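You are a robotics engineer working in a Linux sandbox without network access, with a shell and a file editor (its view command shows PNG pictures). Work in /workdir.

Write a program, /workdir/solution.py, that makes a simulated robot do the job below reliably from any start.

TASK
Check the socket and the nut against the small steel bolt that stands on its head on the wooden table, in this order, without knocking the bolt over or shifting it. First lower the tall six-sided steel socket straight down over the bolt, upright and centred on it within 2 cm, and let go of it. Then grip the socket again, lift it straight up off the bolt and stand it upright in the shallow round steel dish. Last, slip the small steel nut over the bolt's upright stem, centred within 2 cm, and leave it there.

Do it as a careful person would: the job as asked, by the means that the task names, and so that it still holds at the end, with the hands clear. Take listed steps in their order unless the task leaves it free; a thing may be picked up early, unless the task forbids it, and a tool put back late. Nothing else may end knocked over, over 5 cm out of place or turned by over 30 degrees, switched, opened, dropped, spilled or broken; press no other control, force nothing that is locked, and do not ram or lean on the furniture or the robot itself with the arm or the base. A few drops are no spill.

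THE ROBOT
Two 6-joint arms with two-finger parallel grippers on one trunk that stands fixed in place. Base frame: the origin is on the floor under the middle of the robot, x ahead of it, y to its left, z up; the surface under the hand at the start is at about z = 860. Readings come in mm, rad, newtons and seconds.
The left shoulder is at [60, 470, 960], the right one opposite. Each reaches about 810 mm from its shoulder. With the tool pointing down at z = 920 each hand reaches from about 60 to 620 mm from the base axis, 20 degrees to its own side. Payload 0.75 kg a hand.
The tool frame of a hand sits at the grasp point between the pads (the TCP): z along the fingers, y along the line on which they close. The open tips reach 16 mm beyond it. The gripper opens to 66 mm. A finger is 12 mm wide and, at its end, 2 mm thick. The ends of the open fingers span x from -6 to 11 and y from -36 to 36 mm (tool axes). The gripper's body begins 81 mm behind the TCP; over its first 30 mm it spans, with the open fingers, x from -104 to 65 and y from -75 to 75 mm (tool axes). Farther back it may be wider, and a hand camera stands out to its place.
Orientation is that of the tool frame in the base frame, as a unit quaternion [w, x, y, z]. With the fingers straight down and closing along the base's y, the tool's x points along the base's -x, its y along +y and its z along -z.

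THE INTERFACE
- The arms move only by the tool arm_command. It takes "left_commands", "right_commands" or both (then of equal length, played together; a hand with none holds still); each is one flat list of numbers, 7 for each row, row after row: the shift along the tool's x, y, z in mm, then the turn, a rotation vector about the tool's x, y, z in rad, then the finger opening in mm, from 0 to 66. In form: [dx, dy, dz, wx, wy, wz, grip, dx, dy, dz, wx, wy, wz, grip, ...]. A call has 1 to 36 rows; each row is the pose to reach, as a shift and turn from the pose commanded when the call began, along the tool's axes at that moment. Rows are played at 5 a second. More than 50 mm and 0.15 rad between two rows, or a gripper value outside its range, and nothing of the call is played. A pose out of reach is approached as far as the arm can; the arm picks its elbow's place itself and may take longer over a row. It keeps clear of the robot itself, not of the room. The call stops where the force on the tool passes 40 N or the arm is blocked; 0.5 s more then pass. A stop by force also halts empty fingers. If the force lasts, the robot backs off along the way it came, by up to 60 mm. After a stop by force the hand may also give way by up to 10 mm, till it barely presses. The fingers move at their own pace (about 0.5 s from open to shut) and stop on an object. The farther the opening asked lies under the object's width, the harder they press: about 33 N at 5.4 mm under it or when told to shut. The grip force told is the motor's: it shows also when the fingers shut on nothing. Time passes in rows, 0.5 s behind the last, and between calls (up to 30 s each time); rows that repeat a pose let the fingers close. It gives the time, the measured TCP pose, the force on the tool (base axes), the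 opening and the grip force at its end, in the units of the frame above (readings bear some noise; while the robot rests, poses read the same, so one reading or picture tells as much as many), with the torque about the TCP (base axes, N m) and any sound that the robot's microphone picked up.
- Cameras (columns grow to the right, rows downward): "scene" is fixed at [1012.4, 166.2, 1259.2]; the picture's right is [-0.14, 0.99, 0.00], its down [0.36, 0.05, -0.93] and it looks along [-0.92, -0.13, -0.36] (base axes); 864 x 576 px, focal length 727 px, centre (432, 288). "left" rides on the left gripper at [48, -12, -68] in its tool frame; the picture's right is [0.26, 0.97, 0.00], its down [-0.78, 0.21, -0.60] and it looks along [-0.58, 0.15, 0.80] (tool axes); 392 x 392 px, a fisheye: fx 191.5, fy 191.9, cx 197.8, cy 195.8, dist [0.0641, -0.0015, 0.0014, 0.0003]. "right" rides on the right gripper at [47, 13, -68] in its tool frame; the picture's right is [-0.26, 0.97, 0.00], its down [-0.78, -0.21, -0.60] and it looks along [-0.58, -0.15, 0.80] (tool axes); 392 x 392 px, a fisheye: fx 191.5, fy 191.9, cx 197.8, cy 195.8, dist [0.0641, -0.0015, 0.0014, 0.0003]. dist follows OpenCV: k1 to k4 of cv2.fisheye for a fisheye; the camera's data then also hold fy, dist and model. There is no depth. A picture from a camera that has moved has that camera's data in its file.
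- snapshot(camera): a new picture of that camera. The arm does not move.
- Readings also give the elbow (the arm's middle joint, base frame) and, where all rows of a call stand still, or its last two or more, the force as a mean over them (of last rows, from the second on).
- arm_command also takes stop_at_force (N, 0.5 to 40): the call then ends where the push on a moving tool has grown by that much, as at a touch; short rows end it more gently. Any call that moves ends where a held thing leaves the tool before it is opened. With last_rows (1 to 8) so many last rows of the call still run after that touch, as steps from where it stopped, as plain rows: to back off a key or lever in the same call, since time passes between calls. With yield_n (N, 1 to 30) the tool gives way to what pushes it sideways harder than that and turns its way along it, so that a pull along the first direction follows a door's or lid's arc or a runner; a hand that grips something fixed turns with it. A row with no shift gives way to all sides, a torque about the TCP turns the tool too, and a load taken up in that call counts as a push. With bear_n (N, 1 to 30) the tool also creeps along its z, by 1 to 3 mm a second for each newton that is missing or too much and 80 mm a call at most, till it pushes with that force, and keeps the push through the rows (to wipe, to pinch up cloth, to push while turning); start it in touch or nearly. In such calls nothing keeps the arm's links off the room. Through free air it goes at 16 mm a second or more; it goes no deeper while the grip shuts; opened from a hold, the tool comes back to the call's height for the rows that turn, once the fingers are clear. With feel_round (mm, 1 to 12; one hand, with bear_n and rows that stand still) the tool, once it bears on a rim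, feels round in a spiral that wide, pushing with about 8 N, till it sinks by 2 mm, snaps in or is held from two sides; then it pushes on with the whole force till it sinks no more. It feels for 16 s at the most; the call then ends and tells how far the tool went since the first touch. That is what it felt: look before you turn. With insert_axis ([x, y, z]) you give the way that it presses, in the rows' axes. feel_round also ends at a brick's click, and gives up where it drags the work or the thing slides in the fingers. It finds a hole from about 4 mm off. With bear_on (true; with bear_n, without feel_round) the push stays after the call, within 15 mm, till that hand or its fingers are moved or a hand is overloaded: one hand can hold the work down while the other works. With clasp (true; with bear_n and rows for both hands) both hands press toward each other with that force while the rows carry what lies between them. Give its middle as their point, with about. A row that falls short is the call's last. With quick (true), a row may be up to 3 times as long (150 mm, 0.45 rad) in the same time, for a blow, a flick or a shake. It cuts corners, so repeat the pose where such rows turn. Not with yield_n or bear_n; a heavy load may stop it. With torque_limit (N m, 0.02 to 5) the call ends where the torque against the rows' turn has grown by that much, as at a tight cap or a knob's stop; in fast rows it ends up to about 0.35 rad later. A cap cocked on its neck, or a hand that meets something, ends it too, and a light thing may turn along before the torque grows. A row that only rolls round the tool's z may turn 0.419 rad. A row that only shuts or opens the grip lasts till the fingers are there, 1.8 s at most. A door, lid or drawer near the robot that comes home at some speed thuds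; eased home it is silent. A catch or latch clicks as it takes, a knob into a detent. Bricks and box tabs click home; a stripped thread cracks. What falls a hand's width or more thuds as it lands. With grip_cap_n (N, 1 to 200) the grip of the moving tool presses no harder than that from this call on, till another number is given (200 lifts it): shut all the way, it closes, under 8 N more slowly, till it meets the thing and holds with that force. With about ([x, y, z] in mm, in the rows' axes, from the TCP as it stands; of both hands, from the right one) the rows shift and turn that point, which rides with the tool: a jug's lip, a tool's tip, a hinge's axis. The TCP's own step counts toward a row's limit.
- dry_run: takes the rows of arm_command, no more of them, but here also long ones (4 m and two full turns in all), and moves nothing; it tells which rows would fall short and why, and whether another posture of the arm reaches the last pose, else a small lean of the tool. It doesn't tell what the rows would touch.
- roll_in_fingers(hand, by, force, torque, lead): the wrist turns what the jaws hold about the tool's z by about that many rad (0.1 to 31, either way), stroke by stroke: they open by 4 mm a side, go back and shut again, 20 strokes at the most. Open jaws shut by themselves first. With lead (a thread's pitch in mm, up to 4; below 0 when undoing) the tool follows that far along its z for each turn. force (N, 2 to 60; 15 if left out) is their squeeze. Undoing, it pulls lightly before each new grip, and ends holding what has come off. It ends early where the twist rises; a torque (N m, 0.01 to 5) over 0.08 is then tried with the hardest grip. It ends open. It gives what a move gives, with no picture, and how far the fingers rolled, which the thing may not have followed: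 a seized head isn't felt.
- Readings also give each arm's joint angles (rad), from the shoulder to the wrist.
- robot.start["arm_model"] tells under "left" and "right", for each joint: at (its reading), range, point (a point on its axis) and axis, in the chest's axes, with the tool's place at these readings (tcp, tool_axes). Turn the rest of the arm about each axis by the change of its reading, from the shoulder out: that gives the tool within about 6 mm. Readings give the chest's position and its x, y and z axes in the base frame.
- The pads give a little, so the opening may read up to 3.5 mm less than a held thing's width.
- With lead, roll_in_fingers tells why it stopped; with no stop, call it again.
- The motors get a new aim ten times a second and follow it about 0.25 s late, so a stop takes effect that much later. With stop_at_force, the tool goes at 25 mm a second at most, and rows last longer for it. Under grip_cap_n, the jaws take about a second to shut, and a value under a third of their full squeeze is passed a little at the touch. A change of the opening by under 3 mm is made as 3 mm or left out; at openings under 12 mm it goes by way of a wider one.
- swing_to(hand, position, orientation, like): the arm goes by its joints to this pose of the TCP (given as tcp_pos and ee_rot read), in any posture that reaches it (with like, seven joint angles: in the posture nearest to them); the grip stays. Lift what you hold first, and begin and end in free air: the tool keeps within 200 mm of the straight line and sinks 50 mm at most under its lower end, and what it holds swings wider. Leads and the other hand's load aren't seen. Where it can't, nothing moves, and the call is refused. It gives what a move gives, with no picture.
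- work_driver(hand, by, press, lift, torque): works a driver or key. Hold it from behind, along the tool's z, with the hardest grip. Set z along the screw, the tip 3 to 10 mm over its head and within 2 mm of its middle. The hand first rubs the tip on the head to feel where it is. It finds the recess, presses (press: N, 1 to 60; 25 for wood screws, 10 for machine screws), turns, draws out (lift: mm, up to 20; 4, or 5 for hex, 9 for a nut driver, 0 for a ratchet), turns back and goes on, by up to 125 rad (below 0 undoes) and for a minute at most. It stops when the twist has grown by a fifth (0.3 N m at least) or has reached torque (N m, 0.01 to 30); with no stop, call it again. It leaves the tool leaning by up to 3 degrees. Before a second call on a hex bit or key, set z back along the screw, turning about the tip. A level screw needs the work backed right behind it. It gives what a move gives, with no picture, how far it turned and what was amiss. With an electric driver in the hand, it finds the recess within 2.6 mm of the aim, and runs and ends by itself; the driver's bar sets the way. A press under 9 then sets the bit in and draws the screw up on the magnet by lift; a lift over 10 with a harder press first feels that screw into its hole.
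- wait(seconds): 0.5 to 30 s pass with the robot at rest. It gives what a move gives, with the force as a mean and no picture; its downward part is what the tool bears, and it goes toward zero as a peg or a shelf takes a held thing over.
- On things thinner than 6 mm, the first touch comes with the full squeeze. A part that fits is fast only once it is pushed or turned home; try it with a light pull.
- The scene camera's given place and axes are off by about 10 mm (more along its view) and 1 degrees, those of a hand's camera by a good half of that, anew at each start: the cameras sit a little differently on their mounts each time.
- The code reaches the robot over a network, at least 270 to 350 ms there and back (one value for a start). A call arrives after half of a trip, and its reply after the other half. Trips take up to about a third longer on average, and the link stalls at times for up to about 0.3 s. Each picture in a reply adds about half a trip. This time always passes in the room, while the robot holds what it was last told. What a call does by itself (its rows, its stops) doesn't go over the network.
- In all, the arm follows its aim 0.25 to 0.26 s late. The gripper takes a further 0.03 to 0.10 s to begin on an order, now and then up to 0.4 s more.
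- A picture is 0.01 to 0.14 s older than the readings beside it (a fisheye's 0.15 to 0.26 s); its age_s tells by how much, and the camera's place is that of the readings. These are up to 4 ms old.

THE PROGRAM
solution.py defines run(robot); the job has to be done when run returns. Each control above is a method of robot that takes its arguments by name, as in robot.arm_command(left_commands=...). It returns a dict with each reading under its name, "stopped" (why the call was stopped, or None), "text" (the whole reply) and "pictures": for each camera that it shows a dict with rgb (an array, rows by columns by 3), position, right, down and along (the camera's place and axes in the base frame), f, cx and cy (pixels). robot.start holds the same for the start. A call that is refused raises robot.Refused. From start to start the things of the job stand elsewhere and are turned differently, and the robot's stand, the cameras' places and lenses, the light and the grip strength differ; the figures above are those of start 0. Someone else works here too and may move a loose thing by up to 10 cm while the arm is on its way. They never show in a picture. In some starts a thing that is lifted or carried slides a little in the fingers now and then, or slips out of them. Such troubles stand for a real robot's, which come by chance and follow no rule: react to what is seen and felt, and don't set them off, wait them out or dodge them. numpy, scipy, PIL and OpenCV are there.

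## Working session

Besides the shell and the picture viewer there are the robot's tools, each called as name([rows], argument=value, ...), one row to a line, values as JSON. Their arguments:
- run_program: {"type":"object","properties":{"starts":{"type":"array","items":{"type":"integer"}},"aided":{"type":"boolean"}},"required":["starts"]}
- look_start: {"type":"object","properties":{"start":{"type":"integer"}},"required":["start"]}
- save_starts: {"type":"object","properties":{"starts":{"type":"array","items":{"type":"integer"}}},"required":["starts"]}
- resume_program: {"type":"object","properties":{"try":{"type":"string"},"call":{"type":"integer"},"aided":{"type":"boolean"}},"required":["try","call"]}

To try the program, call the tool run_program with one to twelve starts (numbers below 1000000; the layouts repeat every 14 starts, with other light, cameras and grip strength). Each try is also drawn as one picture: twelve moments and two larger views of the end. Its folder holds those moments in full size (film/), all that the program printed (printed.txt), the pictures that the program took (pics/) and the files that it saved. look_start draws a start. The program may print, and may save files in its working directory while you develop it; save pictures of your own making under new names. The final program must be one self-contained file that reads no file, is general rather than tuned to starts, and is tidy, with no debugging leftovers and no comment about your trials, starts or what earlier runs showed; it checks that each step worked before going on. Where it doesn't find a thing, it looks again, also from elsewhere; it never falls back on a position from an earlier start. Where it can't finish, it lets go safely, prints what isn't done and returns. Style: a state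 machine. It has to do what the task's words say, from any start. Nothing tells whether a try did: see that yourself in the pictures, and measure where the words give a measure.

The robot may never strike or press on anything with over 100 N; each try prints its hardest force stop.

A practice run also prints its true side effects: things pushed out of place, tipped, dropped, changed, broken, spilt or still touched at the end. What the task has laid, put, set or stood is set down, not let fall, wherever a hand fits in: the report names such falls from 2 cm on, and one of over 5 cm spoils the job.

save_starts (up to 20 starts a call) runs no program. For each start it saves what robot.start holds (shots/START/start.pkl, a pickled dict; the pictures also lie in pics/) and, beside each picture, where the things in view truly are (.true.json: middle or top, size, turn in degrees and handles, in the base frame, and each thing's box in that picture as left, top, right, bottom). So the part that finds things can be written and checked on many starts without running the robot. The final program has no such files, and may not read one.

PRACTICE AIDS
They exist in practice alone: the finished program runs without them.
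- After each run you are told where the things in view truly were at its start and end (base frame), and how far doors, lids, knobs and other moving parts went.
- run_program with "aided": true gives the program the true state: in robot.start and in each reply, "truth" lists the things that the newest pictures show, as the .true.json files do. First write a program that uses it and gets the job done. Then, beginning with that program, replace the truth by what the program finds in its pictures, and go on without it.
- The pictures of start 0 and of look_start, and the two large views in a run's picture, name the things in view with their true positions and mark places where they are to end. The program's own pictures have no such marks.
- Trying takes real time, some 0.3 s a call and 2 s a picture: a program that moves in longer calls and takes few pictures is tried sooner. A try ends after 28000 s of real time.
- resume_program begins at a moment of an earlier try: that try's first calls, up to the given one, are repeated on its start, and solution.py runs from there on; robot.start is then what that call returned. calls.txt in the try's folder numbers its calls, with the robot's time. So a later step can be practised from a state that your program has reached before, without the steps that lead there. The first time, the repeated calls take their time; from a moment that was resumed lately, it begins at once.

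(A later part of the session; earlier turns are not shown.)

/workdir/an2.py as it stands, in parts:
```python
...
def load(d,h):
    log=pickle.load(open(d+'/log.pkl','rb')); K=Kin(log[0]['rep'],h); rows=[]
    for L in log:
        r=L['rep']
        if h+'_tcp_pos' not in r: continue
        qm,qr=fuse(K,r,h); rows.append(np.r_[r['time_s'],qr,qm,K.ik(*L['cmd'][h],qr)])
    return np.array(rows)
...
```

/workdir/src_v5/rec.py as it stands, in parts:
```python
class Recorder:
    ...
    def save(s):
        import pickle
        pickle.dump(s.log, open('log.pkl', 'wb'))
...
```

run_program(starts=[147,148,149,150,151,152,174])

```text
start 147: the program ran to its end; ended at 488 s after 240 calls; force stops 0; side effects: none; picture: runs/045_start147/film.png
truly, at the start (base frame, mm): deep plug socket middle [292.0, 103.0, 892.0], turned -79.0 degrees; bolt middle [425.0, -17.0, 876.0], turned -44.0 degrees; parts dish middle [574.0, 65.0, 873.0], turned 115.0 degrees; nut middle [321.0, -88.0, 865.0], turned -28.0 degrees; mixing cup middle [300.0, -250.0, 911.0], turned -90.0 degrees; two-cycle oil bottle cap middle [500.0, -250.0, 1004.0], turned -90.0 degrees; shop rag middle [302.0, -322.0, 865.0], its own corners [[343.0, -308.0, 861.0], [337.0, -305.0, 862.0], [327.0, -303.0, 861.0], [333.0, -273.0, 865.0]], 33% lying open; two-cycle oil bottle middle [500.0, -250.0, 935.0], turned -90.0 degrees; stir stick middle [240.0, -380.0, 863.0], turned -90.0 degrees; coolant overflow tank middle [610.0, -130.0, 920.0], turned -90.0 degrees; coolant bottle cap middle [560.0, -360.0, 1004.0], turned -90.0 degrees; mixing fuel bottle cap middle [450.0, -460.0, 1004.0], turned -90.0 degrees; coolant bottle middle [560.0, -360.0, 935.0], turned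 -90.0 degrees; mixing fuel bottle middle [450.0, -460.0, 935.0], turned -90.0 degrees; rubber stamp middle [620.0, 250.0, 899.0], turned -180.0 degrees
truly, at the end (base frame, mm): deep plug socket middle [574.0, 65.0, 896.0], turned -39.0 degrees; bolt middle [423.0, -15.0, 876.0], turned -44.0 degrees; parts dish middle [574.0, 65.0, 873.0], turned 115.0 degrees; nut middle [424.0, -15.0, 871.0], turned 16.0 degrees; mixing cup middle [300.0, -250.0, 911.0], turned -90.0 degrees; stir stick middle [240.0, -380.0, 863.0], turned -90.0 degrees; shop rag middle [302.0, -322.0, 865.0], its own corners [[343.0, -308.0, 861.0], [337.0, -305.0, 862.0], [327.0, -303.0, 861.0], [333.0, -273.0, 865.0]], 33% lying open; mixing fuel bottle cap middle [450.0, -460.0, 1004.0], turned -90.0 degrees; two-cycle oil bottle cap middle [500.0, -250.0, 1004.0], turned -90.0 degrees; mixing fuel bottle middle [450.0, -460.0, 935.0], turned -90.0 degrees; two-cycle oil bottle middle [500.0, -250.0, 935.0], turned -90.0 degrees; coolant bottle cap middle [560.0, -360.0, 1004.0], turned -90.0 degrees; coolant bottle middle [560.0, -360.0, 935.0], turned -90.0 degrees
Done: lower the socket over the bolt (1.5 mm off centre).
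Done: stand the socket in the dish (0.1 mm off centre).
Trouble: the nut is not seen where it was expected.
Done: slip the nut over the bolt (0.9 mm off centre).

start 148: the program ran to its end; ended at 1145 s after 651 calls; force stops 0; side effects: none; picture: runs/045_start148/film.png
truly, at the start (base frame, mm): deep plug socket middle [307.0, 48.0, 892.0], turned -55.0 degrees; bolt middle [480.0, -60.0, 876.0], turned 28.0 degrees; parts dish middle [437.0, 123.0, 873.0], turned 153.0 degrees; nut middle [311.0, -93.0, 865.0], turned -156.0 degrees; mixing cup middle [300.0, -300.0, 911.0], turned -90.0 degrees; two-cycle oil bottle cap middle [500.0, -300.0, 1004.0], turned -90.0 degrees; two-cycle oil bottle middle [500.0, -300.0, 935.0], turned -90.0 degrees; shop rag middle [302.0, -372.0, 865.0], its own corners [[342.0, -358.0, 861.0], [337.0, -355.0, 862.0], [327.0, -353.0, 861.0], [333.0, -323.0, 865.0]], 33% lying open; coolant overflow tank middle [610.0, -180.0, 920.0], turned -90.0 degrees; stir stick middle [240.0, -430.0, 863.0], turned -90.0 degrees; mixing fuel bottle cap middle [450.0, -510.0, 1004.0], turned -90.0 degrees; coolant bottle middle [560.0, -410.0, 935.0], turned -90.0 degrees; mixing fuel bottle middle [450.0, -510.0, 935.0], turned -90.0 degrees; rubber stamp middle [620.0, 200.0, 899.0], turned 180.0 degrees
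truly, at the end (base frame, mm): deep plug socket middle [436.0, 123.0, 896.0], turned -84.0 degrees; bolt middle [479.0, -60.0, 876.0], turned 27.0 degrees; parts dish middle [437.0, 123.0, 873.0], turned 153.0 degrees; nut middle [479.0, -59.0, 871.0], turned 147.0 degrees; mixing cup middle [300.0, -300.0, 911.0], turned -90.0 degrees; stir stick middle [240.0, -430.0, 863.0], turned -90.0 degrees; shop rag middle [302.0, -372.0, 865.0], its own corners [[342.0, -358.0, 861.0], [337.0, -355.0, 862.0], [327.0, -353.0, 861.0], [333.0, -323.0, 865.0]], 33% lying open; mixing fuel bottle cap middle [450.0, -510.0, 1004.0], turned -90.0 degrees; two-cycle oil bottle middle [500.0, -300.0, 935.0], turned -90.0 degrees; mixing fuel bottle middle [450.0, -510.0, 935.0], turned -90.0 degrees; coolant bottle cap middle [560.0, -410.0, 1004.0], turned -90.0 degrees; coolant bottle middle [560.0, -410.0, 935.0], turned -90.0 degrees
Done: lower the socket over the bolt (0.5 mm off centre).
Done: stand the socket in the dish (1.2 mm off centre).
Trouble: the nut does not go over the bolt.
Trouble: the nut does not go over the bolt.
Done: slip the nut over the bolt (0.6 mm off centre).

start 149: the program ran to its end; ended at 508 s after 254 calls; force stops 0; side effects: none; picture: runs/045_start149/film.png
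truly, at the start (base frame, mm): deep plug socket middle [310.0, 218.0, 892.0], turned 176.0 degrees; bolt middle [384.0, 198.0, 876.0], turned 126.0 degrees; parts dish middle [549.0, 84.0, 873.0], turned 135.0 degrees; nut middle [310.0, 68.0, 865.0], turned 25.0 degrees; mixing fuel bottle cap middle [500.0, -410.0, 1004.0], turned -90.0 degrees; mixing fuel bottle middle [500.0, -410.0, 935.0], turned -90.0 degrees; stir stick middle [290.0, -330.0, 863.0], turned -90.0 degrees; shop rag middle [352.0, -272.0, 865.0], its own corners [[393.0, -258.0, 861.0], [387.0, -255.0, 862.0], [377.0, -253.0, 861.0], [383.0, -223.0, 865.0]], 33% lying open; coolant bottle cap middle [610.0, -310.0, 1004.0], turned -90.0 degrees; coolant bottle middle [610.0, -310.0, 935.0], turned -90.0 degrees; mixing cup middle [350.0, -200.0, 911.0], turned -90.0 degrees; two-cycle oil bottle cap middle [550.0, -200.0, 1004.0], turned -90.0 degrees; two-cycle oil bottle middle [550.0, -200.0, 935.0], turned -90.0 degrees
truly, at the end (base frame, mm): deep plug socket middle [549.0, 84.0, 896.0], turned -160.0 degrees; bolt middle [385.0, 197.0, 876.0], turned 133.0 degrees; parts dish middle [549.0, 84.0, 873.0], turned 135.0 degrees; nut middle [385.0, 197.0, 871.0], turned 13.0 degrees; stir stick middle [290.0, -330.0, 863.0], turned -90.0 degrees; mixing cup middle [350.0, -200.0, 911.0], turned -90.0 degrees; shop rag middle [352.0, -272.0, 865.0], its own corners [[393.0, -258.0, 861.0], [387.0, -255.0, 862.0], [377.0, -253.0, 861.0], [383.0, -223.0, 865.0]], 33% lying open; mixing fuel bottle cap middle [500.0, -410.0, 1004.0], turned -90.0 degrees; mixing fuel bottle middle [500.0, -410.0, 935.0], turned -90.0 degrees; two-cycle oil bottle cap middle [550.0, -200.0, 1004.0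], turned -90.0 degrees; coolant bottle cap middle [610.0, -310.0, 1004.0], turned -90.0 degrees; two-cycle oil bottle middle [550.0, -200.0, 935.0], turned -90.0 degrees
Done: lower the socket over the bolt (0.4 mm off centre).
Trouble: the socket has slid in the fingers.
Trouble: the socket has slid in the fingers.
Done: stand the socket in the dish (0.6 mm off centre).
Done: slip the nut over the bolt (1.2 mm off centre).

start 150: the program ran to its end; ended at 449 s after 222 calls; force stops 0; side effects: none; picture: runs/045_start150/film.png
truly, at the start (base frame, mm): deep plug socket middle [245.0, 217.0, 892.0], turned -74.0 degrees; bolt middle [315.0, -3.0, 876.0], turned 175.0 degrees; parts dish middle [496.0, 173.0, 873.0], turned -29.0 degrees; nut middle [263.0, -50.0, 865.0], turned 97.0 degrees; mixing cup middle [300.0, -250.0, 911.0], turned -90.0 degrees; two-cycle oil bottle cap middle [500.0, -250.0, 1004.0], turned -90.0 degrees; two-cycle oil bottle middle [500.0, -250.0, 935.0], turned -90.0 degrees; shop rag middle [302.0, -322.0, 865.0], its own corners [[343.0, -308.0, 861.0], [337.0, -305.0, 862.0], [327.0, -303.0, 861.0], [333.0, -273.0, 865.0]], 33% lying open; coolant overflow tank middle [610.0, -130.0, 920.0], turned -90.0 degrees; stir stick middle [240.0, -380.0, 863.0], turned -90.0 degrees; coolant bottle cap middle [560.0, -360.0, 1004.0], turned -90.0 degrees; rubber stamp middle [620.0, 250.0, 899.0], turned 180.0 degrees; coolant bottle middle [560.0, -360.0, 935.0], turned -90.0 degrees; mixing fuel bottle cap middle [450.0, -460.0, 1004.0], turned -90.0 degrees; service card middle [600.0, 350.0, 861.0], turned 180.0 degrees
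truly, at the end (base frame, mm): deep plug socket middle [495.0, 173.0, 896.0], turned -35.0 degrees; bolt middle [315.0, -4.0, 876.0], turned 174.0 degrees; parts dish middle [496.0, 173.0, 873.0], turned -29.0 degrees; nut middle [315.0, -4.0, 871.0], turned 54.0 degrees; mixing cup middle [300.0, -250.0, 911.0], turned -90.0 degrees; stir stick middle [240.0, -380.0, 863.0], turned -90.0 degrees; shop rag middle [302.0, -322.0, 865.0], its own corners [[343.0, -308.0, 861.0], [337.0, -305.0, 862.0], [327.0, -303.0, 861.0], [333.0, -273.0, 865.0]], 33% lying open; mixing fuel bottle cap middle [450.0, -460.0, 1004.0], turned -90.0 degrees; two-cycle oil bottle cap middle [500.0, -250.0, 1004.0], turned -90.0 degrees; mixing fuel bottle middle [450.0, -460.0, 935.0], turned -90.0 degrees; two-cycle oil bottle middle [500.0, -250.0, 935.0], turned -90.0 degrees; coolant bottle cap middle [560.0, -360.0, 1004.0], turned -90.0 degrees; coolant bottle middle [560.0, -360.0, 935.0], turned -90.0 degrees
Done: lower the socket over the bolt (0.6 mm off centre).
Trouble: the socket has slid in the fingers.
Done: stand the socket in the dish (0.5 mm off centre).
Done: slip the nut over the bolt (0.6 mm off centre).

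start 151: the program ran to its end; ended at 361 s after 179 calls; force stops 0; side effects: none; picture: runs/045_start151/film.png
truly, at the start (base frame, mm): deep plug socket middle [310.0, 168.0, 892.0], turned 62.0 degrees; bolt middle [376.0, 53.0, 876.0], turned -126.0 degrees; parts dish middle [576.0, 159.0, 873.0], turned -162.0 degrees; nut middle [226.0, -54.0, 865.0], turned 125.0 degrees; mixing cup middle [300.0, -200.0, 911.0], turned -90.0 degrees; two-cycle oil bottle cap middle [500.0, -200.0, 1004.0], turned -90.0 degrees; two-cycle oil bottle middle [500.0, -200.0, 935.0], turned -90.0 degrees; shop rag middle [302.0, -272.0, 865.0], its own corners [[343.0, -258.0, 861.0], [337.0, -255.0, 862.0], [327.0, -253.0, 861.0], [333.0, -223.0, 865.0]], 33% lying open; stir stick middle [240.0, -330.0, 863.0], turned -90.0 degrees; rubber stamp middle [620.0, 300.0, 899.0], turned 180.0 degrees; coolant overflow tank middle [610.0, -80.0, 920.0], turned -90.0 degrees; coolant bottle cap middle [560.0, -310.0, 1004.0], turned -90.0 degrees; service card middle [600.0, 400.0, 861.0], turned 180.0 degrees; mixing fuel bottle cap middle [450.0, -410.0, 1004.0], turned -90.0 degrees; coolant bottle middle [560.0, -310.0, 935.0], turned -90.0 degrees; mixing fuel bottle middle [450.0, -410.0, 935.0], turned -90.0 degrees
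truly, at the end (base frame, mm): deep plug socket middle [577.0, 158.0, 896.0], turned 88.0 degrees; bolt middle [376.0, 52.0, 876.0], turned -127.0 degrees; parts dish middle [576.0, 159.0, 873.0], turned -162.0 degrees; nut middle [376.0, 53.0, 871.0], turned 173.0 degrees; stir stick middle [240.0, -330.0, 863.0], turned -90.0 degrees; mixing cup middle [300.0, -200.0, 911.0], turned -90.0 degrees; shop rag middle [302.0, -272.0, 865.0], its own corners [[343.0, -258.0, 861.0], [337.0, -255.0, 862.0], [327.0, -253.0, 861.0], [333.0, -223.0, 865.0]], 33% lying open; mixing fuel bottle cap middle [450.0, -410.0, 1004.0], turned -90.0 degrees; mixing fuel bottle middle [450.0, -410.0, 935.0], turned -90.0 degrees; two-cycle oil bottle cap middle [500.0, -200.0, 1004.0], turned -90.0 degrees; coolant bottle cap middle [560.0, -310.0, 1004.0], turned -90.0 degrees; two-cycle oil bottle middle [500.0, -200.0, 935.0], turned -90.0 degrees; coolant bottle middle [560.0, -310.0, 935.0], turned -90.0 degrees
Done: lower the socket over the bolt (0.9 mm off centre).
Done: stand the socket in the dish (1.5 mm off centre).
Done: slip the nut over the bolt (0.3 mm off centre).

start 152: the program ran to its end; ended at 794 s after 409 calls; force stops 0; side effects: none; picture: runs/045_start152/film.png
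truly, at the start (base frame, mm): deep plug socket middle [344.0, 106.0, 892.0], turned 34.0 degrees; bolt middle [389.0, -114.0, 876.0], turned 40.0 degrees; parts dish middle [390.0, 252.0, 873.0], turned -99.0 degrees; nut middle [256.0, -174.0, 865.0], turned 28.0 degrees; mixing cup middle [300.0, -250.0, 911.0], turned -90.0 degrees; two-cycle oil bottle cap middle [500.0, -250.0, 1004.0], turned -90.0 degrees; two-cycle oil bottle middle [500.0, -250.0, 935.0], turned -90.0 degrees; shop rag middle [302.0, -322.0, 865.0], its own corners [[343.0, -308.0, 861.0], [337.0, -305.0, 862.0], [327.0, -303.0, 861.0], [333.0, -273.0, 865.0]], 33% lying open; stir stick middle [240.0, -380.0, 863.0], turned -90.0 degrees; coolant bottle cap middle [560.0, -360.0, 1004.0], turned -90.0 degrees; mixing fuel bottle cap middle [450.0, -460.0, 1004.0], turned -90.0 degrees; coolant overflow tank middle [610.0, -130.0, 920.0], turned -90.0 degrees; coolant bottle middle [560.0, -360.0, 935.0], turned -90.0 degrees; mixing fuel bottle middle [450.0, -460.0, 935.0], turned -90.0 degrees; rubber stamp middle [620.0, 250.0, 899.0], turned 180.0 degrees
truly, at the end (base frame, mm): deep plug socket middle [391.0, 251.0, 896.0], turned 70.0 degrees; bolt middle [391.0, -112.0, 876.0], turned 39.0 degrees; parts dish middle [390.0, 252.0, 873.0], turned -99.0 degrees; nut middle [391.0, -112.0, 871.0], turned 39.0 degrees; mixing cup middle [300.0, -250.0, 911.0], turned -90.0 degrees; stir stick middle [240.0, -380.0, 863.0], turned -90.0 degrees; shop rag middle [302.0, -322.0, 865.0], its own corners [[343.0, -308.0, 861.0], [337.0, -305.0, 862.0], [327.0, -303.0, 861.0], [333.0, -273.0, 865.0]], 33% lying open; mixing fuel bottle cap middle [450.0, -460.0, 1004.0], turned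 -90.0 degrees; two-cycle oil bottle cap middle [500.0, -250.0, 1004.0], turned -90.0 degrees; mixing fuel bottle middle [450.0, -460.0, 935.0], turned -90.0 degrees; two-cycle oil bottle middle [500.0, -250.0, 935.0], turned -90.0 degrees; coolant bottle cap middle [560.0, -360.0, 1004.0], turned -90.0 degrees; coolant bottle middle [560.0, -360.0, 935.0], turned -90.0 degrees
Done: lower the socket over the bolt (2.2 mm off centre).
Done: stand the socket in the dish (1.8 mm off centre).
Trouble: the nut has slid in the fingers.
Trouble: the nut has slid in the fingers.
Done: slip the nut over the bolt (1.7 mm off centre).

start 174: the program ran to its end; ended at 386 s after 201 calls; force stops 0; side effects: none; picture: runs/045_start174/film.png
truly, at the start (base frame, mm): deep plug socket middle [450.0, 173.0, 892.0], turned 65.0 degrees; bolt middle [555.0, 6.0, 876.0], turned -165.0 degrees; parts dish middle [644.0, 153.0, 873.0], turned -17.0 degrees; nut middle [432.0, -64.0, 865.0], turned -149.0 degrees; mixing cup middle [350.0, -250.0, 911.0], turned -90.0 degrees; shop rag middle [352.0, -322.0, 865.0], its own corners [[393.0, -308.0, 861.0], [387.0, -305.0, 862.0], [377.0, -303.0, 861.0], [383.0, -273.0, 865.0]], 33% lying open; two-cycle oil bottle cap middle [550.0, -250.0, 1004.0], turned -90.0 degrees; two-cycle oil bottle middle [550.0, -250.0, 935.0], turned -90.0 degrees; stir stick middle [290.0, -380.0, 863.0], turned -90.0 degrees; coolant overflow tank middle [660.0, -130.0, 920.0], turned -90.0 degrees; coolant bottle cap middle [610.0, -360.0, 1004.0], turned -90.0 degrees; mixing fuel bottle cap middle [500.0, -460.0, 1004.0], turned -90.0 degrees
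truly, at the end (base frame, mm): deep plug socket middle [643.0, 153.0, 896.0], turned 57.0 degrees; bolt middle [555.0, 6.0, 876.0], turned -166.0 degrees; parts dish middle [644.0, 153.0, 873.0], turned -17.0 degrees; nut middle [555.0, 6.0, 871.0], turned -166.0 degrees; mixing cup middle [350.0, -250.0, 911.0], turned -90.0 degrees; stir stick middle [290.0, -380.0, 863.0], turned -90.0 degrees; shop rag middle [352.0, -322.0, 865.0], its own corners [[393.0, -308.0, 861.0], [387.0, -305.0, 862.0], [377.0, -303.0, 861.0], [383.0, -273.0, 865.0]], 33% lying open; mixing fuel bottle cap middle [500.0, -460.0, 1004.0], turned -90.0 degrees; two-cycle oil bottle cap middle [550.0, -250.0, 1004.0], turned -90.0 degrees; mixing fuel bottle middle [500.0, -460.0, 935.0], turned -90.0 degrees; two-cycle oil bottle middle [550.0, -250.0, 935.0], turned -90.0 degrees; coolant bottle cap middle [610.0, -360.0, 1004.0], turned -90.0 degrees
Done: lower the socket over the bolt (0.4 mm off centre).
Done: stand the socket in the dish (0.5 mm off centre).
Done: slip the nut over the bolt (0.2 mm off centre).
```

```bash
cd /workdir; cmp solution.py final_v6.py && echo same
```

```text
same
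```

run_program(starts=[153,154,155,156,157,158,159])

```text
start 153: the program ran to its end; ended at 824 s after 465 calls; force stops 0; side effects: none; picture: runs/046_start153/film.png
truly, at the start (base frame, mm): deep plug socket middle [278.0, -3.0, 892.0], turned -126.0 degrees; bolt middle [408.0, -41.0, 876.0], turned -66.0 degrees; parts dish middle [440.0, 180.0, 873.0], turned 52.0 degrees; nut middle [365.0, -116.0, 865.0], turned 109.0 degrees; mixing cup middle [300.0, -300.0, 911.0], turned -90.0 degrees; two-cycle oil bottle cap middle [500.0, -300.0, 1004.0], turned -90.0 degrees; two-cycle oil bottle middle [500.0, -300.0, 935.0], turned -90.0 degrees; shop rag middle [302.0, -372.0, 865.0], its own corners [[342.0, -358.0, 861.0], [337.0, -355.0, 862.0], [327.0, -353.0, 861.0], [333.0, -323.0, 865.0]], 33% lying open; coolant overflow tank middle [610.0, -180.0, 920.0], turned -90.0 degrees; coolant bottle cap middle [560.0, -410.0, 1004.0], turned -90.0 degrees; stir stick middle [240.0, -430.0, 863.0], turned -90.0 degrees; coolant bottle middle [560.0, -410.0, 935.0], turned -90.0 degrees; rubber stamp middle [620.0, 200.0, 899.0], turned 180.0 degrees; mixing fuel bottle middle [450.0, -510.0, 935.0], turned -90.0 degrees; service card middle [600.0, 300.0, 861.0], turned 180.0 degrees
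truly, at the end (base frame, mm): deep plug socket middle [440.0, 180.0, 896.0], turned -111.0 degrees; bolt middle [409.0, -40.0, 876.0], turned -67.0 degrees; parts dish middle [440.0, 180.0, 873.0], turned 52.0 degrees; nut middle [409.0, -40.0, 871.0], turned 113.0 degrees; mixing cup middle [300.0, -300.0, 911.0], turned -90.0 degrees; stir stick middle [240.0, -430.0, 863.0], turned -90.0 degrees; shop rag middle [302.0, -372.0, 865.0], its own corners [[342.0, -358.0, 861.0], [337.0, -355.0, 862.0], [327.0, -353.0, 861.0], [333.0, -323.0, 865.0]], 33% lying open; two-cycle oil bottle cap middle [500.0, -300.0, 1004.0], turned -90.0 degrees; mixing fuel bottle cap middle [450.0, -510.0, 1004.0], turned -90.0 degrees; two-cycle oil bottle middle [500.0, -300.0, 935.0], turned -90.0 degrees; mixing fuel bottle middle [450.0, -510.0, 935.0], turned -90.0 degrees; coolant bottle middle [560.0, -410.0, 935.0], turned -90.0 degrees
Done: lower the socket over the bolt (0.6 mm off centre).
Done: stand the socket in the dish (0.6 mm off centre).
Trouble: the nut has slid in the fingers.
Trouble: the nut has slid in the fingers.
Trouble: the nut has slid in the fingers.
Done: slip the nut over the bolt (1.4 mm off centre).

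start 154: the program ran to its end; ended at 589 s after 313 calls; force stops 0; side effects: none; picture: runs/046_start154/film.png
truly, at the start (base frame, mm): deep plug socket middle [301.0, 215.0, 892.0], turned -7.0 degrees; bolt middle [346.0, -11.0, 876.0], turned -15.0 degrees; parts dish middle [477.0, 74.0, 873.0], turned -150.0 degrees; nut middle [255.0, -118.0, 865.0], turned -74.0 degrees; mixing cup middle [300.0, -250.0, 911.0], turned -90.0 degrees; two-cycle oil bottle cap middle [500.0, -250.0, 1004.0], turned -90.0 degrees; shop rag middle [302.0, -322.0, 865.0], its own corners [[343.0, -308.0, 861.0], [337.0, -305.0, 862.0], [327.0, -303.0, 861.0], [333.0, -273.0, 865.0]], 33% lying open; two-cycle oil bottle middle [500.0, -250.0, 935.0], turned -90.0 degrees; stir stick middle [240.0, -380.0, 863.0], turned -90.0 degrees; coolant overflow tank middle [610.0, -130.0, 920.0], turned -90.0 degrees; coolant bottle cap middle [560.0, -360.0, 1004.0], turned -90.0 degrees; coolant bottle middle [560.0, -360.0, 935.0], turned -90.0 degrees; rubber stamp middle [620.0, 250.0, 899.0], turned -180.0 degrees; mixing fuel bottle middle [450.0, -460.0, 935.0], turned -90.0 degrees
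truly, at the end (base frame, mm): deep plug socket middle [476.0, 74.0, 896.0], turned 16.0 degrees; bolt middle [346.0, -11.0, 876.0], turned -14.0 degrees; parts dish middle [477.0, 74.0, 873.0], turned -149.0 degrees; nut middle [346.0, -11.0, 871.0], turned 46.0 degrees; mixing cup middle [300.0, -250.0, 911.0], turned -90.0 degrees; stir stick middle [240.0, -380.0, 863.0], turned -90.0 degrees; shop rag middle [302.0, -322.0, 865.0], its own corners [[343.0, -308.0, 861.0], [337.0, -305.0, 862.0], [327.0, -303.0, 861.0], [333.0, -273.0, 865.0]], 33% lying open; mixing fuel bottle cap middle [450.0, -460.0, 1004.0], turned -90.0 degrees; two-cycle oil bottle cap middle [500.0, -250.0, 1004.0], turned -90.0 degrees; mixing fuel bottle middle [450.0, -460.0, 935.0], turned -90.0 degrees; two-cycle oil bottle middle [500.0, -250.0, 935.0], turned -90.0 degrees; coolant bottle middle [560.0, -360.0, 935.0], turned -90.0 degrees
Done: lower the socket over the bolt (0.9 mm off centre).
Done: stand the socket in the dish (0.7 mm off centre).
Trouble: the nut is not seen where it was expected.
Trouble: the nut has slid in the fingers.
Trouble: the nut has slid in the fingers.
Done: slip the nut over the bolt (0.5 mm off centre).

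start 155: the program ran to its end; ended at 350 s after 187 calls; force stops 0; side effects: none; picture: runs/046_start155/film.png
truly, at the start (base frame, mm): deep plug socket middle [290.0, 157.0, 892.0], turned -98.0 degrees; bolt middle [343.0, 87.0, 876.0], turned -98.0 degrees; parts dish middle [474.0, 79.0, 873.0], turned 16.0 degrees; nut middle [300.0, -4.0, 865.0], turned -152.0 degrees; mixing cup middle [300.0, -200.0, 911.0], turned -90.0 degrees; two-cycle oil bottle cap middle [500.0, -200.0, 1004.0], turned -90.0 degrees; shop rag middle [302.0, -272.0, 865.0], its own corners [[343.0, -258.0, 861.0], [337.0, -255.0, 862.0], [327.0, -253.0, 861.0], [333.0, -223.0, 865.0]], 33% lying open; two-cycle oil bottle middle [500.0, -200.0, 935.0], turned -90.0 degrees; stir stick middle [240.0, -330.0, 863.0], turned -90.0 degrees; coolant overflow tank middle [610.0, -80.0, 920.0], turned -90.0 degrees; rubber stamp middle [620.0, 300.0, 899.0], turned -180.0 degrees; coolant bottle middle [560.0, -310.0, 935.0], turned -90.0 degrees; mixing fuel bottle middle [450.0, -410.0, 935.0], turned -90.0 degrees; service card middle [600.0, 400.0, 861.0], turned -180.0 degrees
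truly, at the end (base frame, mm): deep plug socket middle [475.0, 78.0, 896.0], turned -104.0 degrees; bolt middle [344.0, 87.0, 876.0], turned -98.0 degrees; parts dish middle [474.0, 79.0, 873.0], turned 16.0 degrees; nut middle [344.0, 86.0, 871.0], turned -158.0 degrees; stir stick middle [240.0, -330.0, 863.0], turned -90.0 degrees; mixing cup middle [300.0, -200.0, 911.0], turned -90.0 degrees; mixing fuel bottle cap middle [450.0, -410.0, 1004.0], turned -90.0 degrees; shop rag middle [302.0, -272.0, 865.0], its own corners [[343.0, -258.0, 861.0], [337.0, -255.0, 862.0], [327.0, -253.0, 861.0], [333.0, -223.0, 865.0]], 33% lying open; mixing fuel bottle middle [450.0, -410.0, 935.0], turned -90.0 degrees; two-cycle oil bottle cap middle [500.0, -200.0, 1004.0], turned -90.0 degrees; coolant bottle cap middle [560.0, -310.0, 1004.0], turned -90.0 degrees; two-cycle oil bottle middle [500.0, -200.0, 935.0], turned -90.0 degrees; coolant bottle middle [560.0, -310.0, 935.0], turned -90.0 degrees
Done: lower the socket over the bolt (0.4 mm off centre).
Done: stand the socket in the dish (1.5 mm off centre).
Trouble: the nut is not seen where it was expected.
Done: slip the nut over the bolt (1.1 mm off centre).

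start 156: the program ran to its end; ended at 934 s after 513 calls; force stops 0; side effects: none; picture: runs/046_start156/film.png
truly, at the start (base frame, mm): deep plug socket middle [240.0, 59.0, 892.0], turned -17.0 degrees; bolt middle [358.0, 15.0, 876.0], turned -158.0 degrees; parts dish middle [454.0, -20.0, 873.0], turned 99.0 degrees; nut middle [341.0, -211.0, 865.0], turned -176.0 degrees; mixing cup middle [300.0, -300.0, 911.0], turned -90.0 degrees; two-cycle oil bottle cap middle [500.0, -300.0, 1004.0], turned -90.0 degrees; two-cycle oil bottle middle [500.0, -300.0, 935.0], turned -90.0 degrees; shop rag middle [302.0, -372.0, 865.0], its own corners [[343.0, -358.0, 861.0], [337.0, -355.0, 862.0], [327.0, -353.0, 861.0], [333.0, -323.0, 865.0]], 33% lying open; stir stick middle [240.0, -430.0, 863.0], turned -90.0 degrees; coolant bottle cap middle [560.0, -410.0, 1004.0], turned -90.0 degrees; coolant overflow tank middle [610.0, -180.0, 920.0], turned -90.0 degrees; coolant bottle middle [560.0, -410.0, 935.0], turned -90.0 degrees; mixing fuel bottle middle [450.0, -510.0, 935.0], turned -90.0 degrees; rubber stamp middle [620.0, 200.0, 899.0], turned -180.0 degrees
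truly, at the end (base frame, mm): deep plug socket middle [453.0, -22.0, 896.0], turned 49.0 degrees; bolt middle [359.0, 12.0, 876.0], turned -159.0 degrees; parts dish middle [454.0, -20.0, 873.0], turned 99.0 degrees; nut middle [358.0, 12.0, 871.0], turned -99.0 degrees; mixing cup middle [300.0, -300.0, 911.0], turned -90.0 degrees; shop rag middle [302.0, -372.0, 865.0], its own corners [[343.0, -358.0, 861.0], [337.0, -355.0, 862.0], [327.0, -353.0, 861.0], [333.0, -323.0, 865.0]], 33% lying open; stir stick middle [240.0, -430.0, 863.0], turned -90.0 degrees; two-cycle oil bottle cap middle [500.0, -300.0, 1004.0], turned -90.0 degrees; mixing fuel bottle cap middle [450.0, -510.0, 1004.0], turned -90.0 degrees; two-cycle oil bottle middle [500.0, -300.0, 935.0], turned -90.0 degrees; mixing fuel bottle middle [450.0, -510.0, 935.0], turned -90.0 degrees; coolant bottle cap middle [560.0, -410.0, 1004.0], turned -90.0 degrees; coolant bottle middle [560.0, -410.0, 935.0], turned -90.0 degrees
Done: lower the socket over the bolt (0.3 mm off centre).
Done: stand the socket in the dish (0.6 mm off centre).
Trouble: the nut has slid in the fingers.
Trouble: the nut has slid in the fingers.
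Trouble: the nut does not go over the bolt.
Trouble: the nut has slid in the fingers.
Done: slip the nut over the bolt (0.7 mm off centre).

start 157: the program ran to its end; ended at 854 s after 480 calls; force stops 0; side effects: none; picture: runs/046_start157/film.png
truly, at the start (base frame, mm): deep plug socket middle [292.0, 88.0, 892.0], turned -92.0 degrees; bolt middle [409.0, -2.0, 876.0], turned -141.0 degrees; parts dish middle [603.0, 54.0, 873.0], turned 128.0 degrees; nut middle [292.0, -113.0, 865.0], turned 87.0 degrees; mixing cup middle [350.0, -250.0, 911.0], turned -90.0 degrees; shop rag middle [352.0, -322.0, 865.0], its own corners [[393.0, -308.0, 861.0], [387.0, -305.0, 862.0], [377.0, -303.0, 861.0], [383.0, -273.0, 865.0]], 33% lying open; two-cycle oil bottle cap middle [550.0, -250.0, 1004.0], turned -90.0 degrees; stir stick middle [290.0, -380.0, 863.0], turned -90.0 degrees; two-cycle oil bottle middle [550.0, -250.0, 935.0], turned -90.0 degrees; coolant overflow tank middle [660.0, -130.0, 920.0], turned -90.0 degrees; mixing fuel bottle cap middle [500.0, -460.0, 1004.0], turned -90.0 degrees; coolant bottle cap middle [610.0, -360.0, 1004.0], turned -90.0 degrees; mixing fuel bottle middle [500.0, -460.0, 935.0], turned -90.0 degrees
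truly, at the end (base frame, mm): deep plug socket middle [601.0, 53.0, 896.0], turned -158.0 degrees; bolt middle [409.0, -2.0, 876.0], turned -143.0 degrees; parts dish middle [603.0, 54.0, 873.0], turned 128.0 degrees; nut middle [409.0, -1.0, 871.0], turned 97.0 degrees; mixing cup middle [350.0, -250.0, 911.0], turned -90.0 degrees; stir stick middle [290.0, -380.0, 863.0], turned -90.0 degrees; shop rag middle [352.0, -322.0, 865.0], its own corners [[393.0, -308.0, 861.0], [387.0, -305.0, 862.0], [377.0, -303.0, 861.0], [383.0, -273.0, 865.0]], 33% lying open; mixing fuel bottle cap middle [500.0, -460.0, 1004.0], turned -90.0 degrees; two-cycle oil bottle cap middle [550.0, -250.0, 1004.0], turned -90.0 degrees; mixing fuel bottle middle [500.0, -460.0, 935.0], turned -90.0 degrees; two-cycle oil bottle middle [550.0, -250.0, 935.0], turned -90.0 degrees; coolant bottle cap middle [610.0, -360.0, 1004.0], turned -90.0 degrees
Done: lower the socket over the bolt (0.8 mm off centre).
Done: stand the socket in the dish (1.2 mm off centre).
Trouble: the nut does not go over the bolt.
Done: slip the nut over the bolt (0.2 mm off centre).

start 158: the program ran to its end; ended at 394 s after 199 calls; force stops 0; side effects: none; picture: runs/046_start158/film.png
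truly, at the start (base frame, mm): deep plug socket middle [356.0, 108.0, 892.0], turned 36.0 degrees; bolt middle [419.0, -63.0, 876.0], turned -125.0 degrees; parts dish middle [561.0, 67.0, 873.0], turned 17.0 degrees; nut middle [358.0, -134.0, 865.0], turned -174.0 degrees; mixing cup middle [350.0, -250.0, 911.0], turned -90.0 degrees; shop rag middle [352.0, -322.0, 865.0], its own corners [[393.0, -308.0, 861.0], [387.0, -305.0, 862.0], [377.0, -303.0, 861.0], [383.0, -273.0, 865.0]], 33% lying open; two-cycle oil bottle cap middle [550.0, -250.0, 1004.0], turned -90.0 degrees; stir stick middle [290.0, -380.0, 863.0], turned -90.0 degrees; two-cycle oil bottle middle [550.0, -250.0, 935.0], turned -90.0 degrees; coolant bottle cap middle [610.0, -360.0, 1004.0], turned -90.0 degrees; mixing fuel bottle middle [500.0, -460.0, 935.0], turned -90.0 degrees; coolant bottle middle [610.0, -360.0, 935.0], turned -90.0 degrees; coolant overflow tank middle [660.0, -130.0, 920.0], turned -90.0 degrees
truly, at the end (base frame, mm): deep plug socket middle [560.0, 67.0, 896.0], turned 19.0 degrees; bolt middle [419.0, -63.0, 876.0], turned -124.0 degrees; parts dish middle [561.0, 67.0, 873.0], turned 17.0 degrees; nut middle [419.0, -64.0, 871.0], turned 116.0 degrees; stir stick middle [290.0, -380.0, 863.0], turned -90.0 degrees; mixing cup middle [350.0, -250.0, 911.0], turned -90.0 degrees; shop rag middle [352.0, -322.0, 865.0], its own corners [[393.0, -308.0, 861.0], [387.0, -305.0, 862.0], [377.0, -303.0, 861.0], [383.0, -273.0, 865.0]], 33% lying open; mixing fuel bottle cap middle [500.0, -460.0, 1004.0], turned -90.0 degrees; two-cycle oil bottle cap middle [550.0, -250.0, 1004.0], turned -90.0 degrees; mixing fuel bottle middle [500.0, -460.0, 935.0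], turned -90.0 degrees; two-cycle oil bottle middle [550.0, -250.0, 935.0], turned -90.0 degrees; coolant bottle cap middle [610.0, -360.0, 1004.0], turned -90.0 degrees
Done: lower the socket over the bolt (1.3 mm off centre).
Done: stand the socket in the dish (0.8 mm off centre).
Done: slip the nut over the bolt (0.4 mm off centre).

start 159: the program ran to its end; ended at 502 s after 256 calls; force stops 0; side effects: none; picture: runs/046_start159/film.png
truly, at the start (base frame, mm): deep plug socket middle [339.0, 191.0, 892.0], turned -65.0 degrees; bolt middle [437.0, 11.0, 876.0], turned 162.0 degrees; parts dish middle [541.0, 128.0, 873.0], turned -115.0 degrees; nut middle [402.0, -104.0, 865.0], turned 96.0 degrees; mixing cup middle [350.0, -200.0, 911.0], turned -90.0 degrees; shop rag middle [352.0, -272.0, 865.0], its own corners [[393.0, -258.0, 861.0], [387.0, -255.0, 862.0], [377.0, -253.0, 861.0], [383.0, -223.0, 865.0]], 33% lying open; two-cycle oil bottle cap middle [550.0, -200.0, 1004.0], turned -90.0 degrees; stir stick middle [290.0, -330.0, 863.0], turned -90.0 degrees; two-cycle oil bottle middle [550.0, -200.0, 935.0], turned -90.0 degrees; mixing fuel bottle cap middle [500.0, -410.0, 1004.0], turned -90.0 degrees; coolant bottle cap middle [610.0, -310.0, 1004.0], turned -90.0 degrees; coolant overflow tank middle [660.0, -80.0, 920.0], turned -90.0 degrees; mixing fuel bottle middle [500.0, -410.0, 935.0], turned -90.0 degrees; coolant bottle middle [610.0, -310.0, 935.0], turned -90.0 degrees; rubber stamp middle [670.0, 300.0, 899.0], turned 180.0 degrees
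truly, at the end (base frame, mm): deep plug socket middle [543.0, 128.0, 896.0], turned 42.0 degrees; bolt middle [438.0, 11.0, 876.0], turned 165.0 degrees; parts dish middle [541.0, 128.0, 873.0], turned -115.0 degrees; nut middle [438.0, 11.0, 871.0], turned 165.0 degrees; stir stick middle [290.0, -330.0, 863.0], turned -90.0 degrees; mixing cup middle [350.0, -200.0, 911.0], turned -90.0 degrees; shop rag middle [352.0, -272.0, 865.0], its own corners [[393.0, -258.0, 861.0], [387.0, -255.0, 862.0], [377.0, -253.0, 861.0], [383.0, -223.0, 865.0]], 33% lying open; mixing fuel bottle cap middle [500.0, -410.0, 1004.0], turned -90.0 degrees; mixing fuel bottle middle [500.0, -410.0, 935.0], turned -90.0 degrees; two-cycle oil bottle cap middle [550.0, -200.0, 1004.0], turned -90.0 degrees; two-cycle oil bottle middle [550.0, -200.0, 935.0], turned -90.0 degrees; coolant bottle cap middle [610.0, -310.0, 1004.0], turned -90.0 degrees
Done: lower the socket over the bolt (2.4 mm off centre).
Trouble: the socket has slid in the fingers.
Done: stand the socket in the dish (2.0 mm off centre).
Trouble: the nut is not seen where it was expected.
Done: slip the nut over the bolt (0.6 mm off centre).
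```

View /workdir/runs/046_start158/film.png

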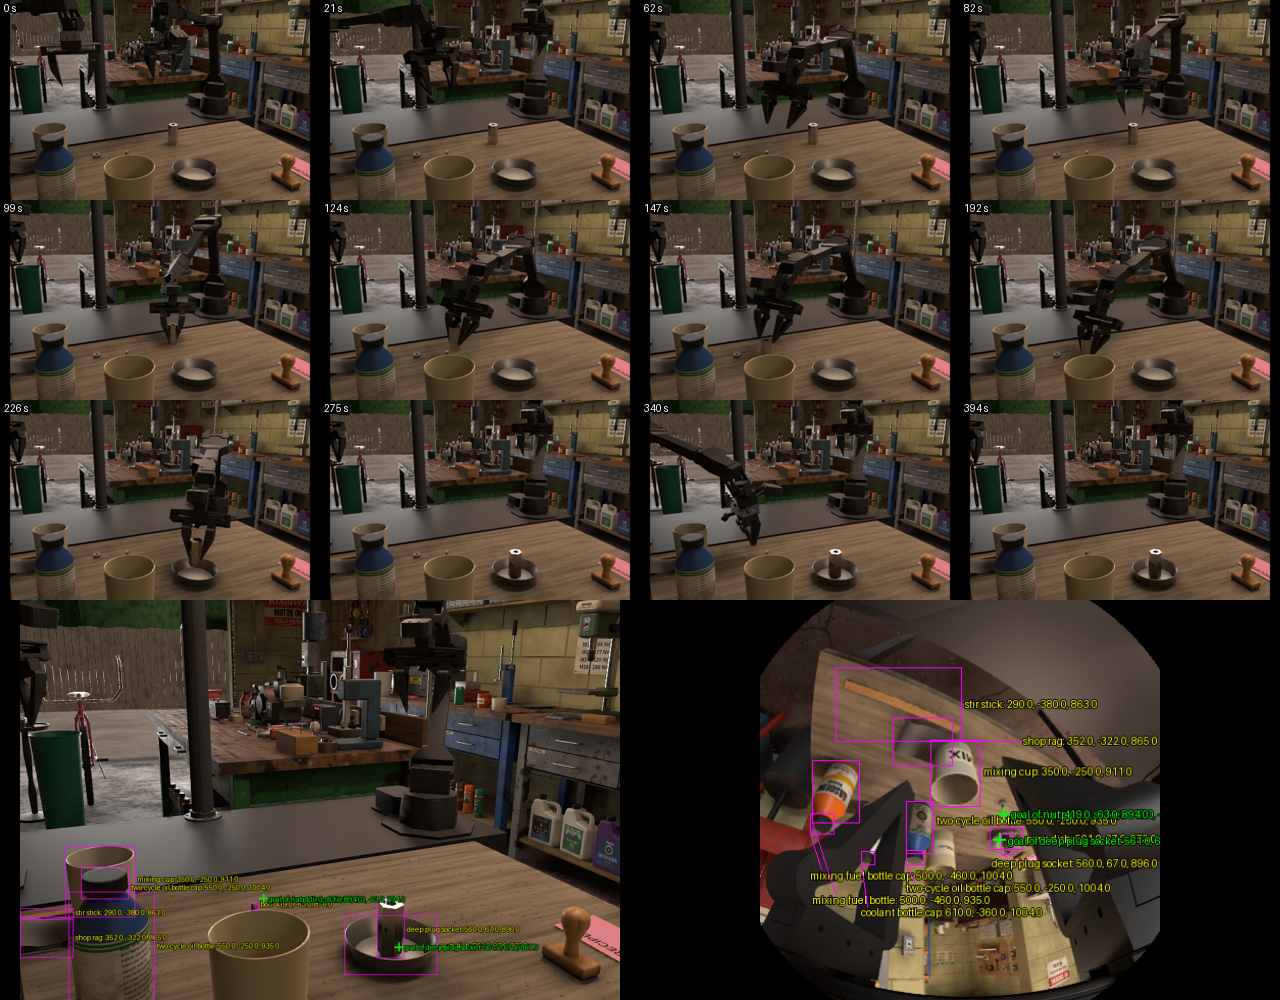

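```bash
cd /workdir; cmp solution.py final_v6.py && echo same; grep -nE "open\(|pickle|note\(|truth|import |print\(|start [0-9]|trial|TODO|debug" solution.py; cat runs/045_*/printed.txt runs/046_*/printed.txt | sed -E 's/\(.*//' | sort | uniq -c; grep -lE "slid" runs/045_*/printed.txt runs/046_*/printed.txt | wc -l; grep -n "#" solution.py | cut -c1-170 | head -60
```

```text
same
10:from itertools import product
12:import cv2
13:import numpy as np
14:from scipy.ndimage import maximum_filter1d
15:from scipy.spatial.transform import Rotation
299:    def footprint(self):
360:    plane = (view.footprint().p + other.footprint().p) / 2 + np.dstack(np.meshgrid(steps, steps) + (np.zeros((256, 256)),))
523:        pairs = sorted(product(self.views, other.views), key=lambda pair: across(*[v.footprint().p for v in pair]))
525:            self.anchor, other.anchor, pivot = own, theirs, own.footprint()
556:        before, fixed = (self.errors.copy(), [v.pose for v in self.views]), self.anchor and self.anchor.footprint()
574:            self.shift(fixed * self.anchor.footprint().inverse())
1692:        print(f"Done: {step.words} ({off:.1f} mm off centre).")
1717:        print(f"Trouble: {trouble}.")
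1737:            print(f"Not done: {step.words}.")
     14 Done: lower the socket over the bolt 
     14 Done: slip the nut over the bolt 
     14 Done: stand the socket in the dish 
      4 Trouble: the nut does not go over the bolt.
     10 Trouble: the nut has slid in the fingers.
      4 Trouble: the nut is not seen where it was expected.
      4 Trouble: the socket has slid in the fingers.
7
19:JOINTS = [0, 1, 3, 4, 5, 6]          # the six real ones among the seven joint readings
22:# ---------------------------------------------------------------- geometry
148:    DIMMEST, OFFSET = 55.0, 14.0          # mean level of a well exposed picture; offset of the sRGB curve
193:# ---------------------------------------------------------------- fitting outlines to pictures
274:# ---------------------------------------------------------------- where the hand truly is
276:# The outline of a fingertip as the hand camera sees it, in the tool's axes, y counted from the pad.
278:LIKENESS = 0.15          # of the grain in two views that lie rightly on each other
288:        self.free = np.pad(lens.all_rays[4:-4, 4:-4, 2] > 0.5, 4).astype(np.uint8)      # where the room is in sight
433:    # joint offsets (6), give of the joints under their load (3), shift and turn of the camera's mount (6)
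443:        self.anchor = None          # the view whose place on the table is kept, so that the frame does not drift
444:        self.seen_mount = None          # the camera's pose in the tool's axes, as the fingertips show it
591:        self.patterns = {}          # for each camera: where it was, the grain that it saw and the grain's power
649:# ---------------------------------------------------------------- the things of the job
651:PAD = np.array([4.3, 0.0, 11.0])          # the point between the pads that is put on a thing's axis
652:TOE = np.array([9.9, 0.0, 16.0])          # the lowest corner of a leaning fingertip
715:    twists = [0.0]          # further turns from which its outline is fitted, where the best one is hard to tell
716:    slack = 1.0          # how loosely the edges in a picture may follow the outline
717:    faintness = 0.0          # allowance for an outline that hardly stands out from the wood
733:        self.leeway = leeway          # how far it may slide in the fingers before it is taken anew
945:# ---------------------------------------------------------------- moving one arm
974:    NOISE = np.array([2.5, 4.0, 5.0, 3.0, 4.0, 3.0]) / 1000          # of the motors' aims, anew at each move
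1068:# ---------------------------------------------------------------- looking, gripping and setting down
1074:# The undersides of the finger roots, their rail, the camera and the motor housing, in the tool's axes.
1077:SHOULDER, SIDEWAYS = np.array([0, 1, 0, 0, 0, 0]), np.array([1, 0, 0, 0, 1, 0])       # which joints are to move
1079:MARGIN = 15.0          # room kept under the hand and its load, as the arm may sag by a centimetre in a move
1080:EASY_BEND, LEAST_BEND = 1.05, 0.8          # of the elbow: a straighter arm is unsteady and reads false forces
1081:ENTERED = 3.5          # how deep a thing must have sunk to count as gone in
1083:LIKELY, SURE = 0.6, 0.67          # evidence that a thing is there
1109:        self.load = self.held = self.gripped = None          # the thing, its pose in the hand now and at first
1110:        self.held_seen = 1.0          # the share of the load's outline that the latest view showed
1111:        self.sights = {}          # for each thing, the views in which it was last found
1112:        self.contacts = []          # the heights at which the load met the rim of its target
1119:    # ------------------------------------------------------------ getting about
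1225:    # ------------------------------------------------------------ looking
1313:    # ------------------------------------------------------------ choosing how to hold a thing
1366:    # ------------------------------------------------------------ handling
1533:# ---------------------------------------------------------------- the job
1627:                self.unable = self.hand          # so that the other camera has the next close look
1734:            except (Trouble, ValueError) as trouble:          # the latter from a fit that has no solution
```

```bash
cd /workdir && cat > t_sheet.py <<'E'
import glob,json,numpy as np,cv2
from PIL import Image,ImageDraw
B={147:(425,-17),148:(480,-60),149:(384,198),150:(315,-3),151:(376,53),152:(389,-114),174:(555,6),153:(408,-41),154:(346,-11),155:(343,87),156:(358,15),157:(409,-2),158:(419,-63),159:(437,11)}
def crop(f,p,r):
    c=json.load(open(f[:-3]+'json')); R=np.array([c['right'],c['down'],c['along']]); v=R@(np.array(p)-c['position'])
    a=np.arctan2(np.hypot(*v[:2]),v[2]); a*=1+c['dist'][0]*a*a; u=v[:2]/np.hypot(*v[:2])*a*c['f']+[c['cx'],c['cy']]
    im=Image.open(f).convert('RGB').crop((int(u[0]-r),int(u[1]-r),int(u[0]+r),int(u[1]+r))).resize((220,220),Image.LANCZOS).rotate(180)
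    x=np.asarray(im,float); x=255*np.clip(x/np.percentile(x,99),0,1)**0.8
    return Image.fromarray(x.astype('uint8'))
W=Image.new('RGB',(7*220,4*220))
for i,(s,b) in enumerate(B.items()):
    d=glob.glob(f'runs/04[56]_start{s}')[0]; fs=[f for f in sorted(glob.glob(d+'/pics/*.png')) if 'scene' not in f and not f.split('/')[-1].startswith('000')]
    P=np.array([json.load(open(f[:-3]+'json'))['position'] for f in fs])
    low=next(k for k in range(len(fs)) if P[k,2]<975 and np.hypot(*(P[k,:2]-b))<100 and k>18)
    k=next(k for k in range(low,len(fs)) if P[k,2]>1015 and P[k-1,2]<975)
    for row,(f,z,r) in enumerate(((fs[k],890,75),(fs[-1],875,50))):
        im=crop(f,(*b,z),r); ImageDraw.Draw(im).text((4,4),f'{s} {f.split("/")[-1]}',fill='yellow'); W.paste(im,(i%7*220,(i//7+2*row)*220))
W.save('pics/a.png')
E
python t_sheet.py
```

```text
(no output)
```

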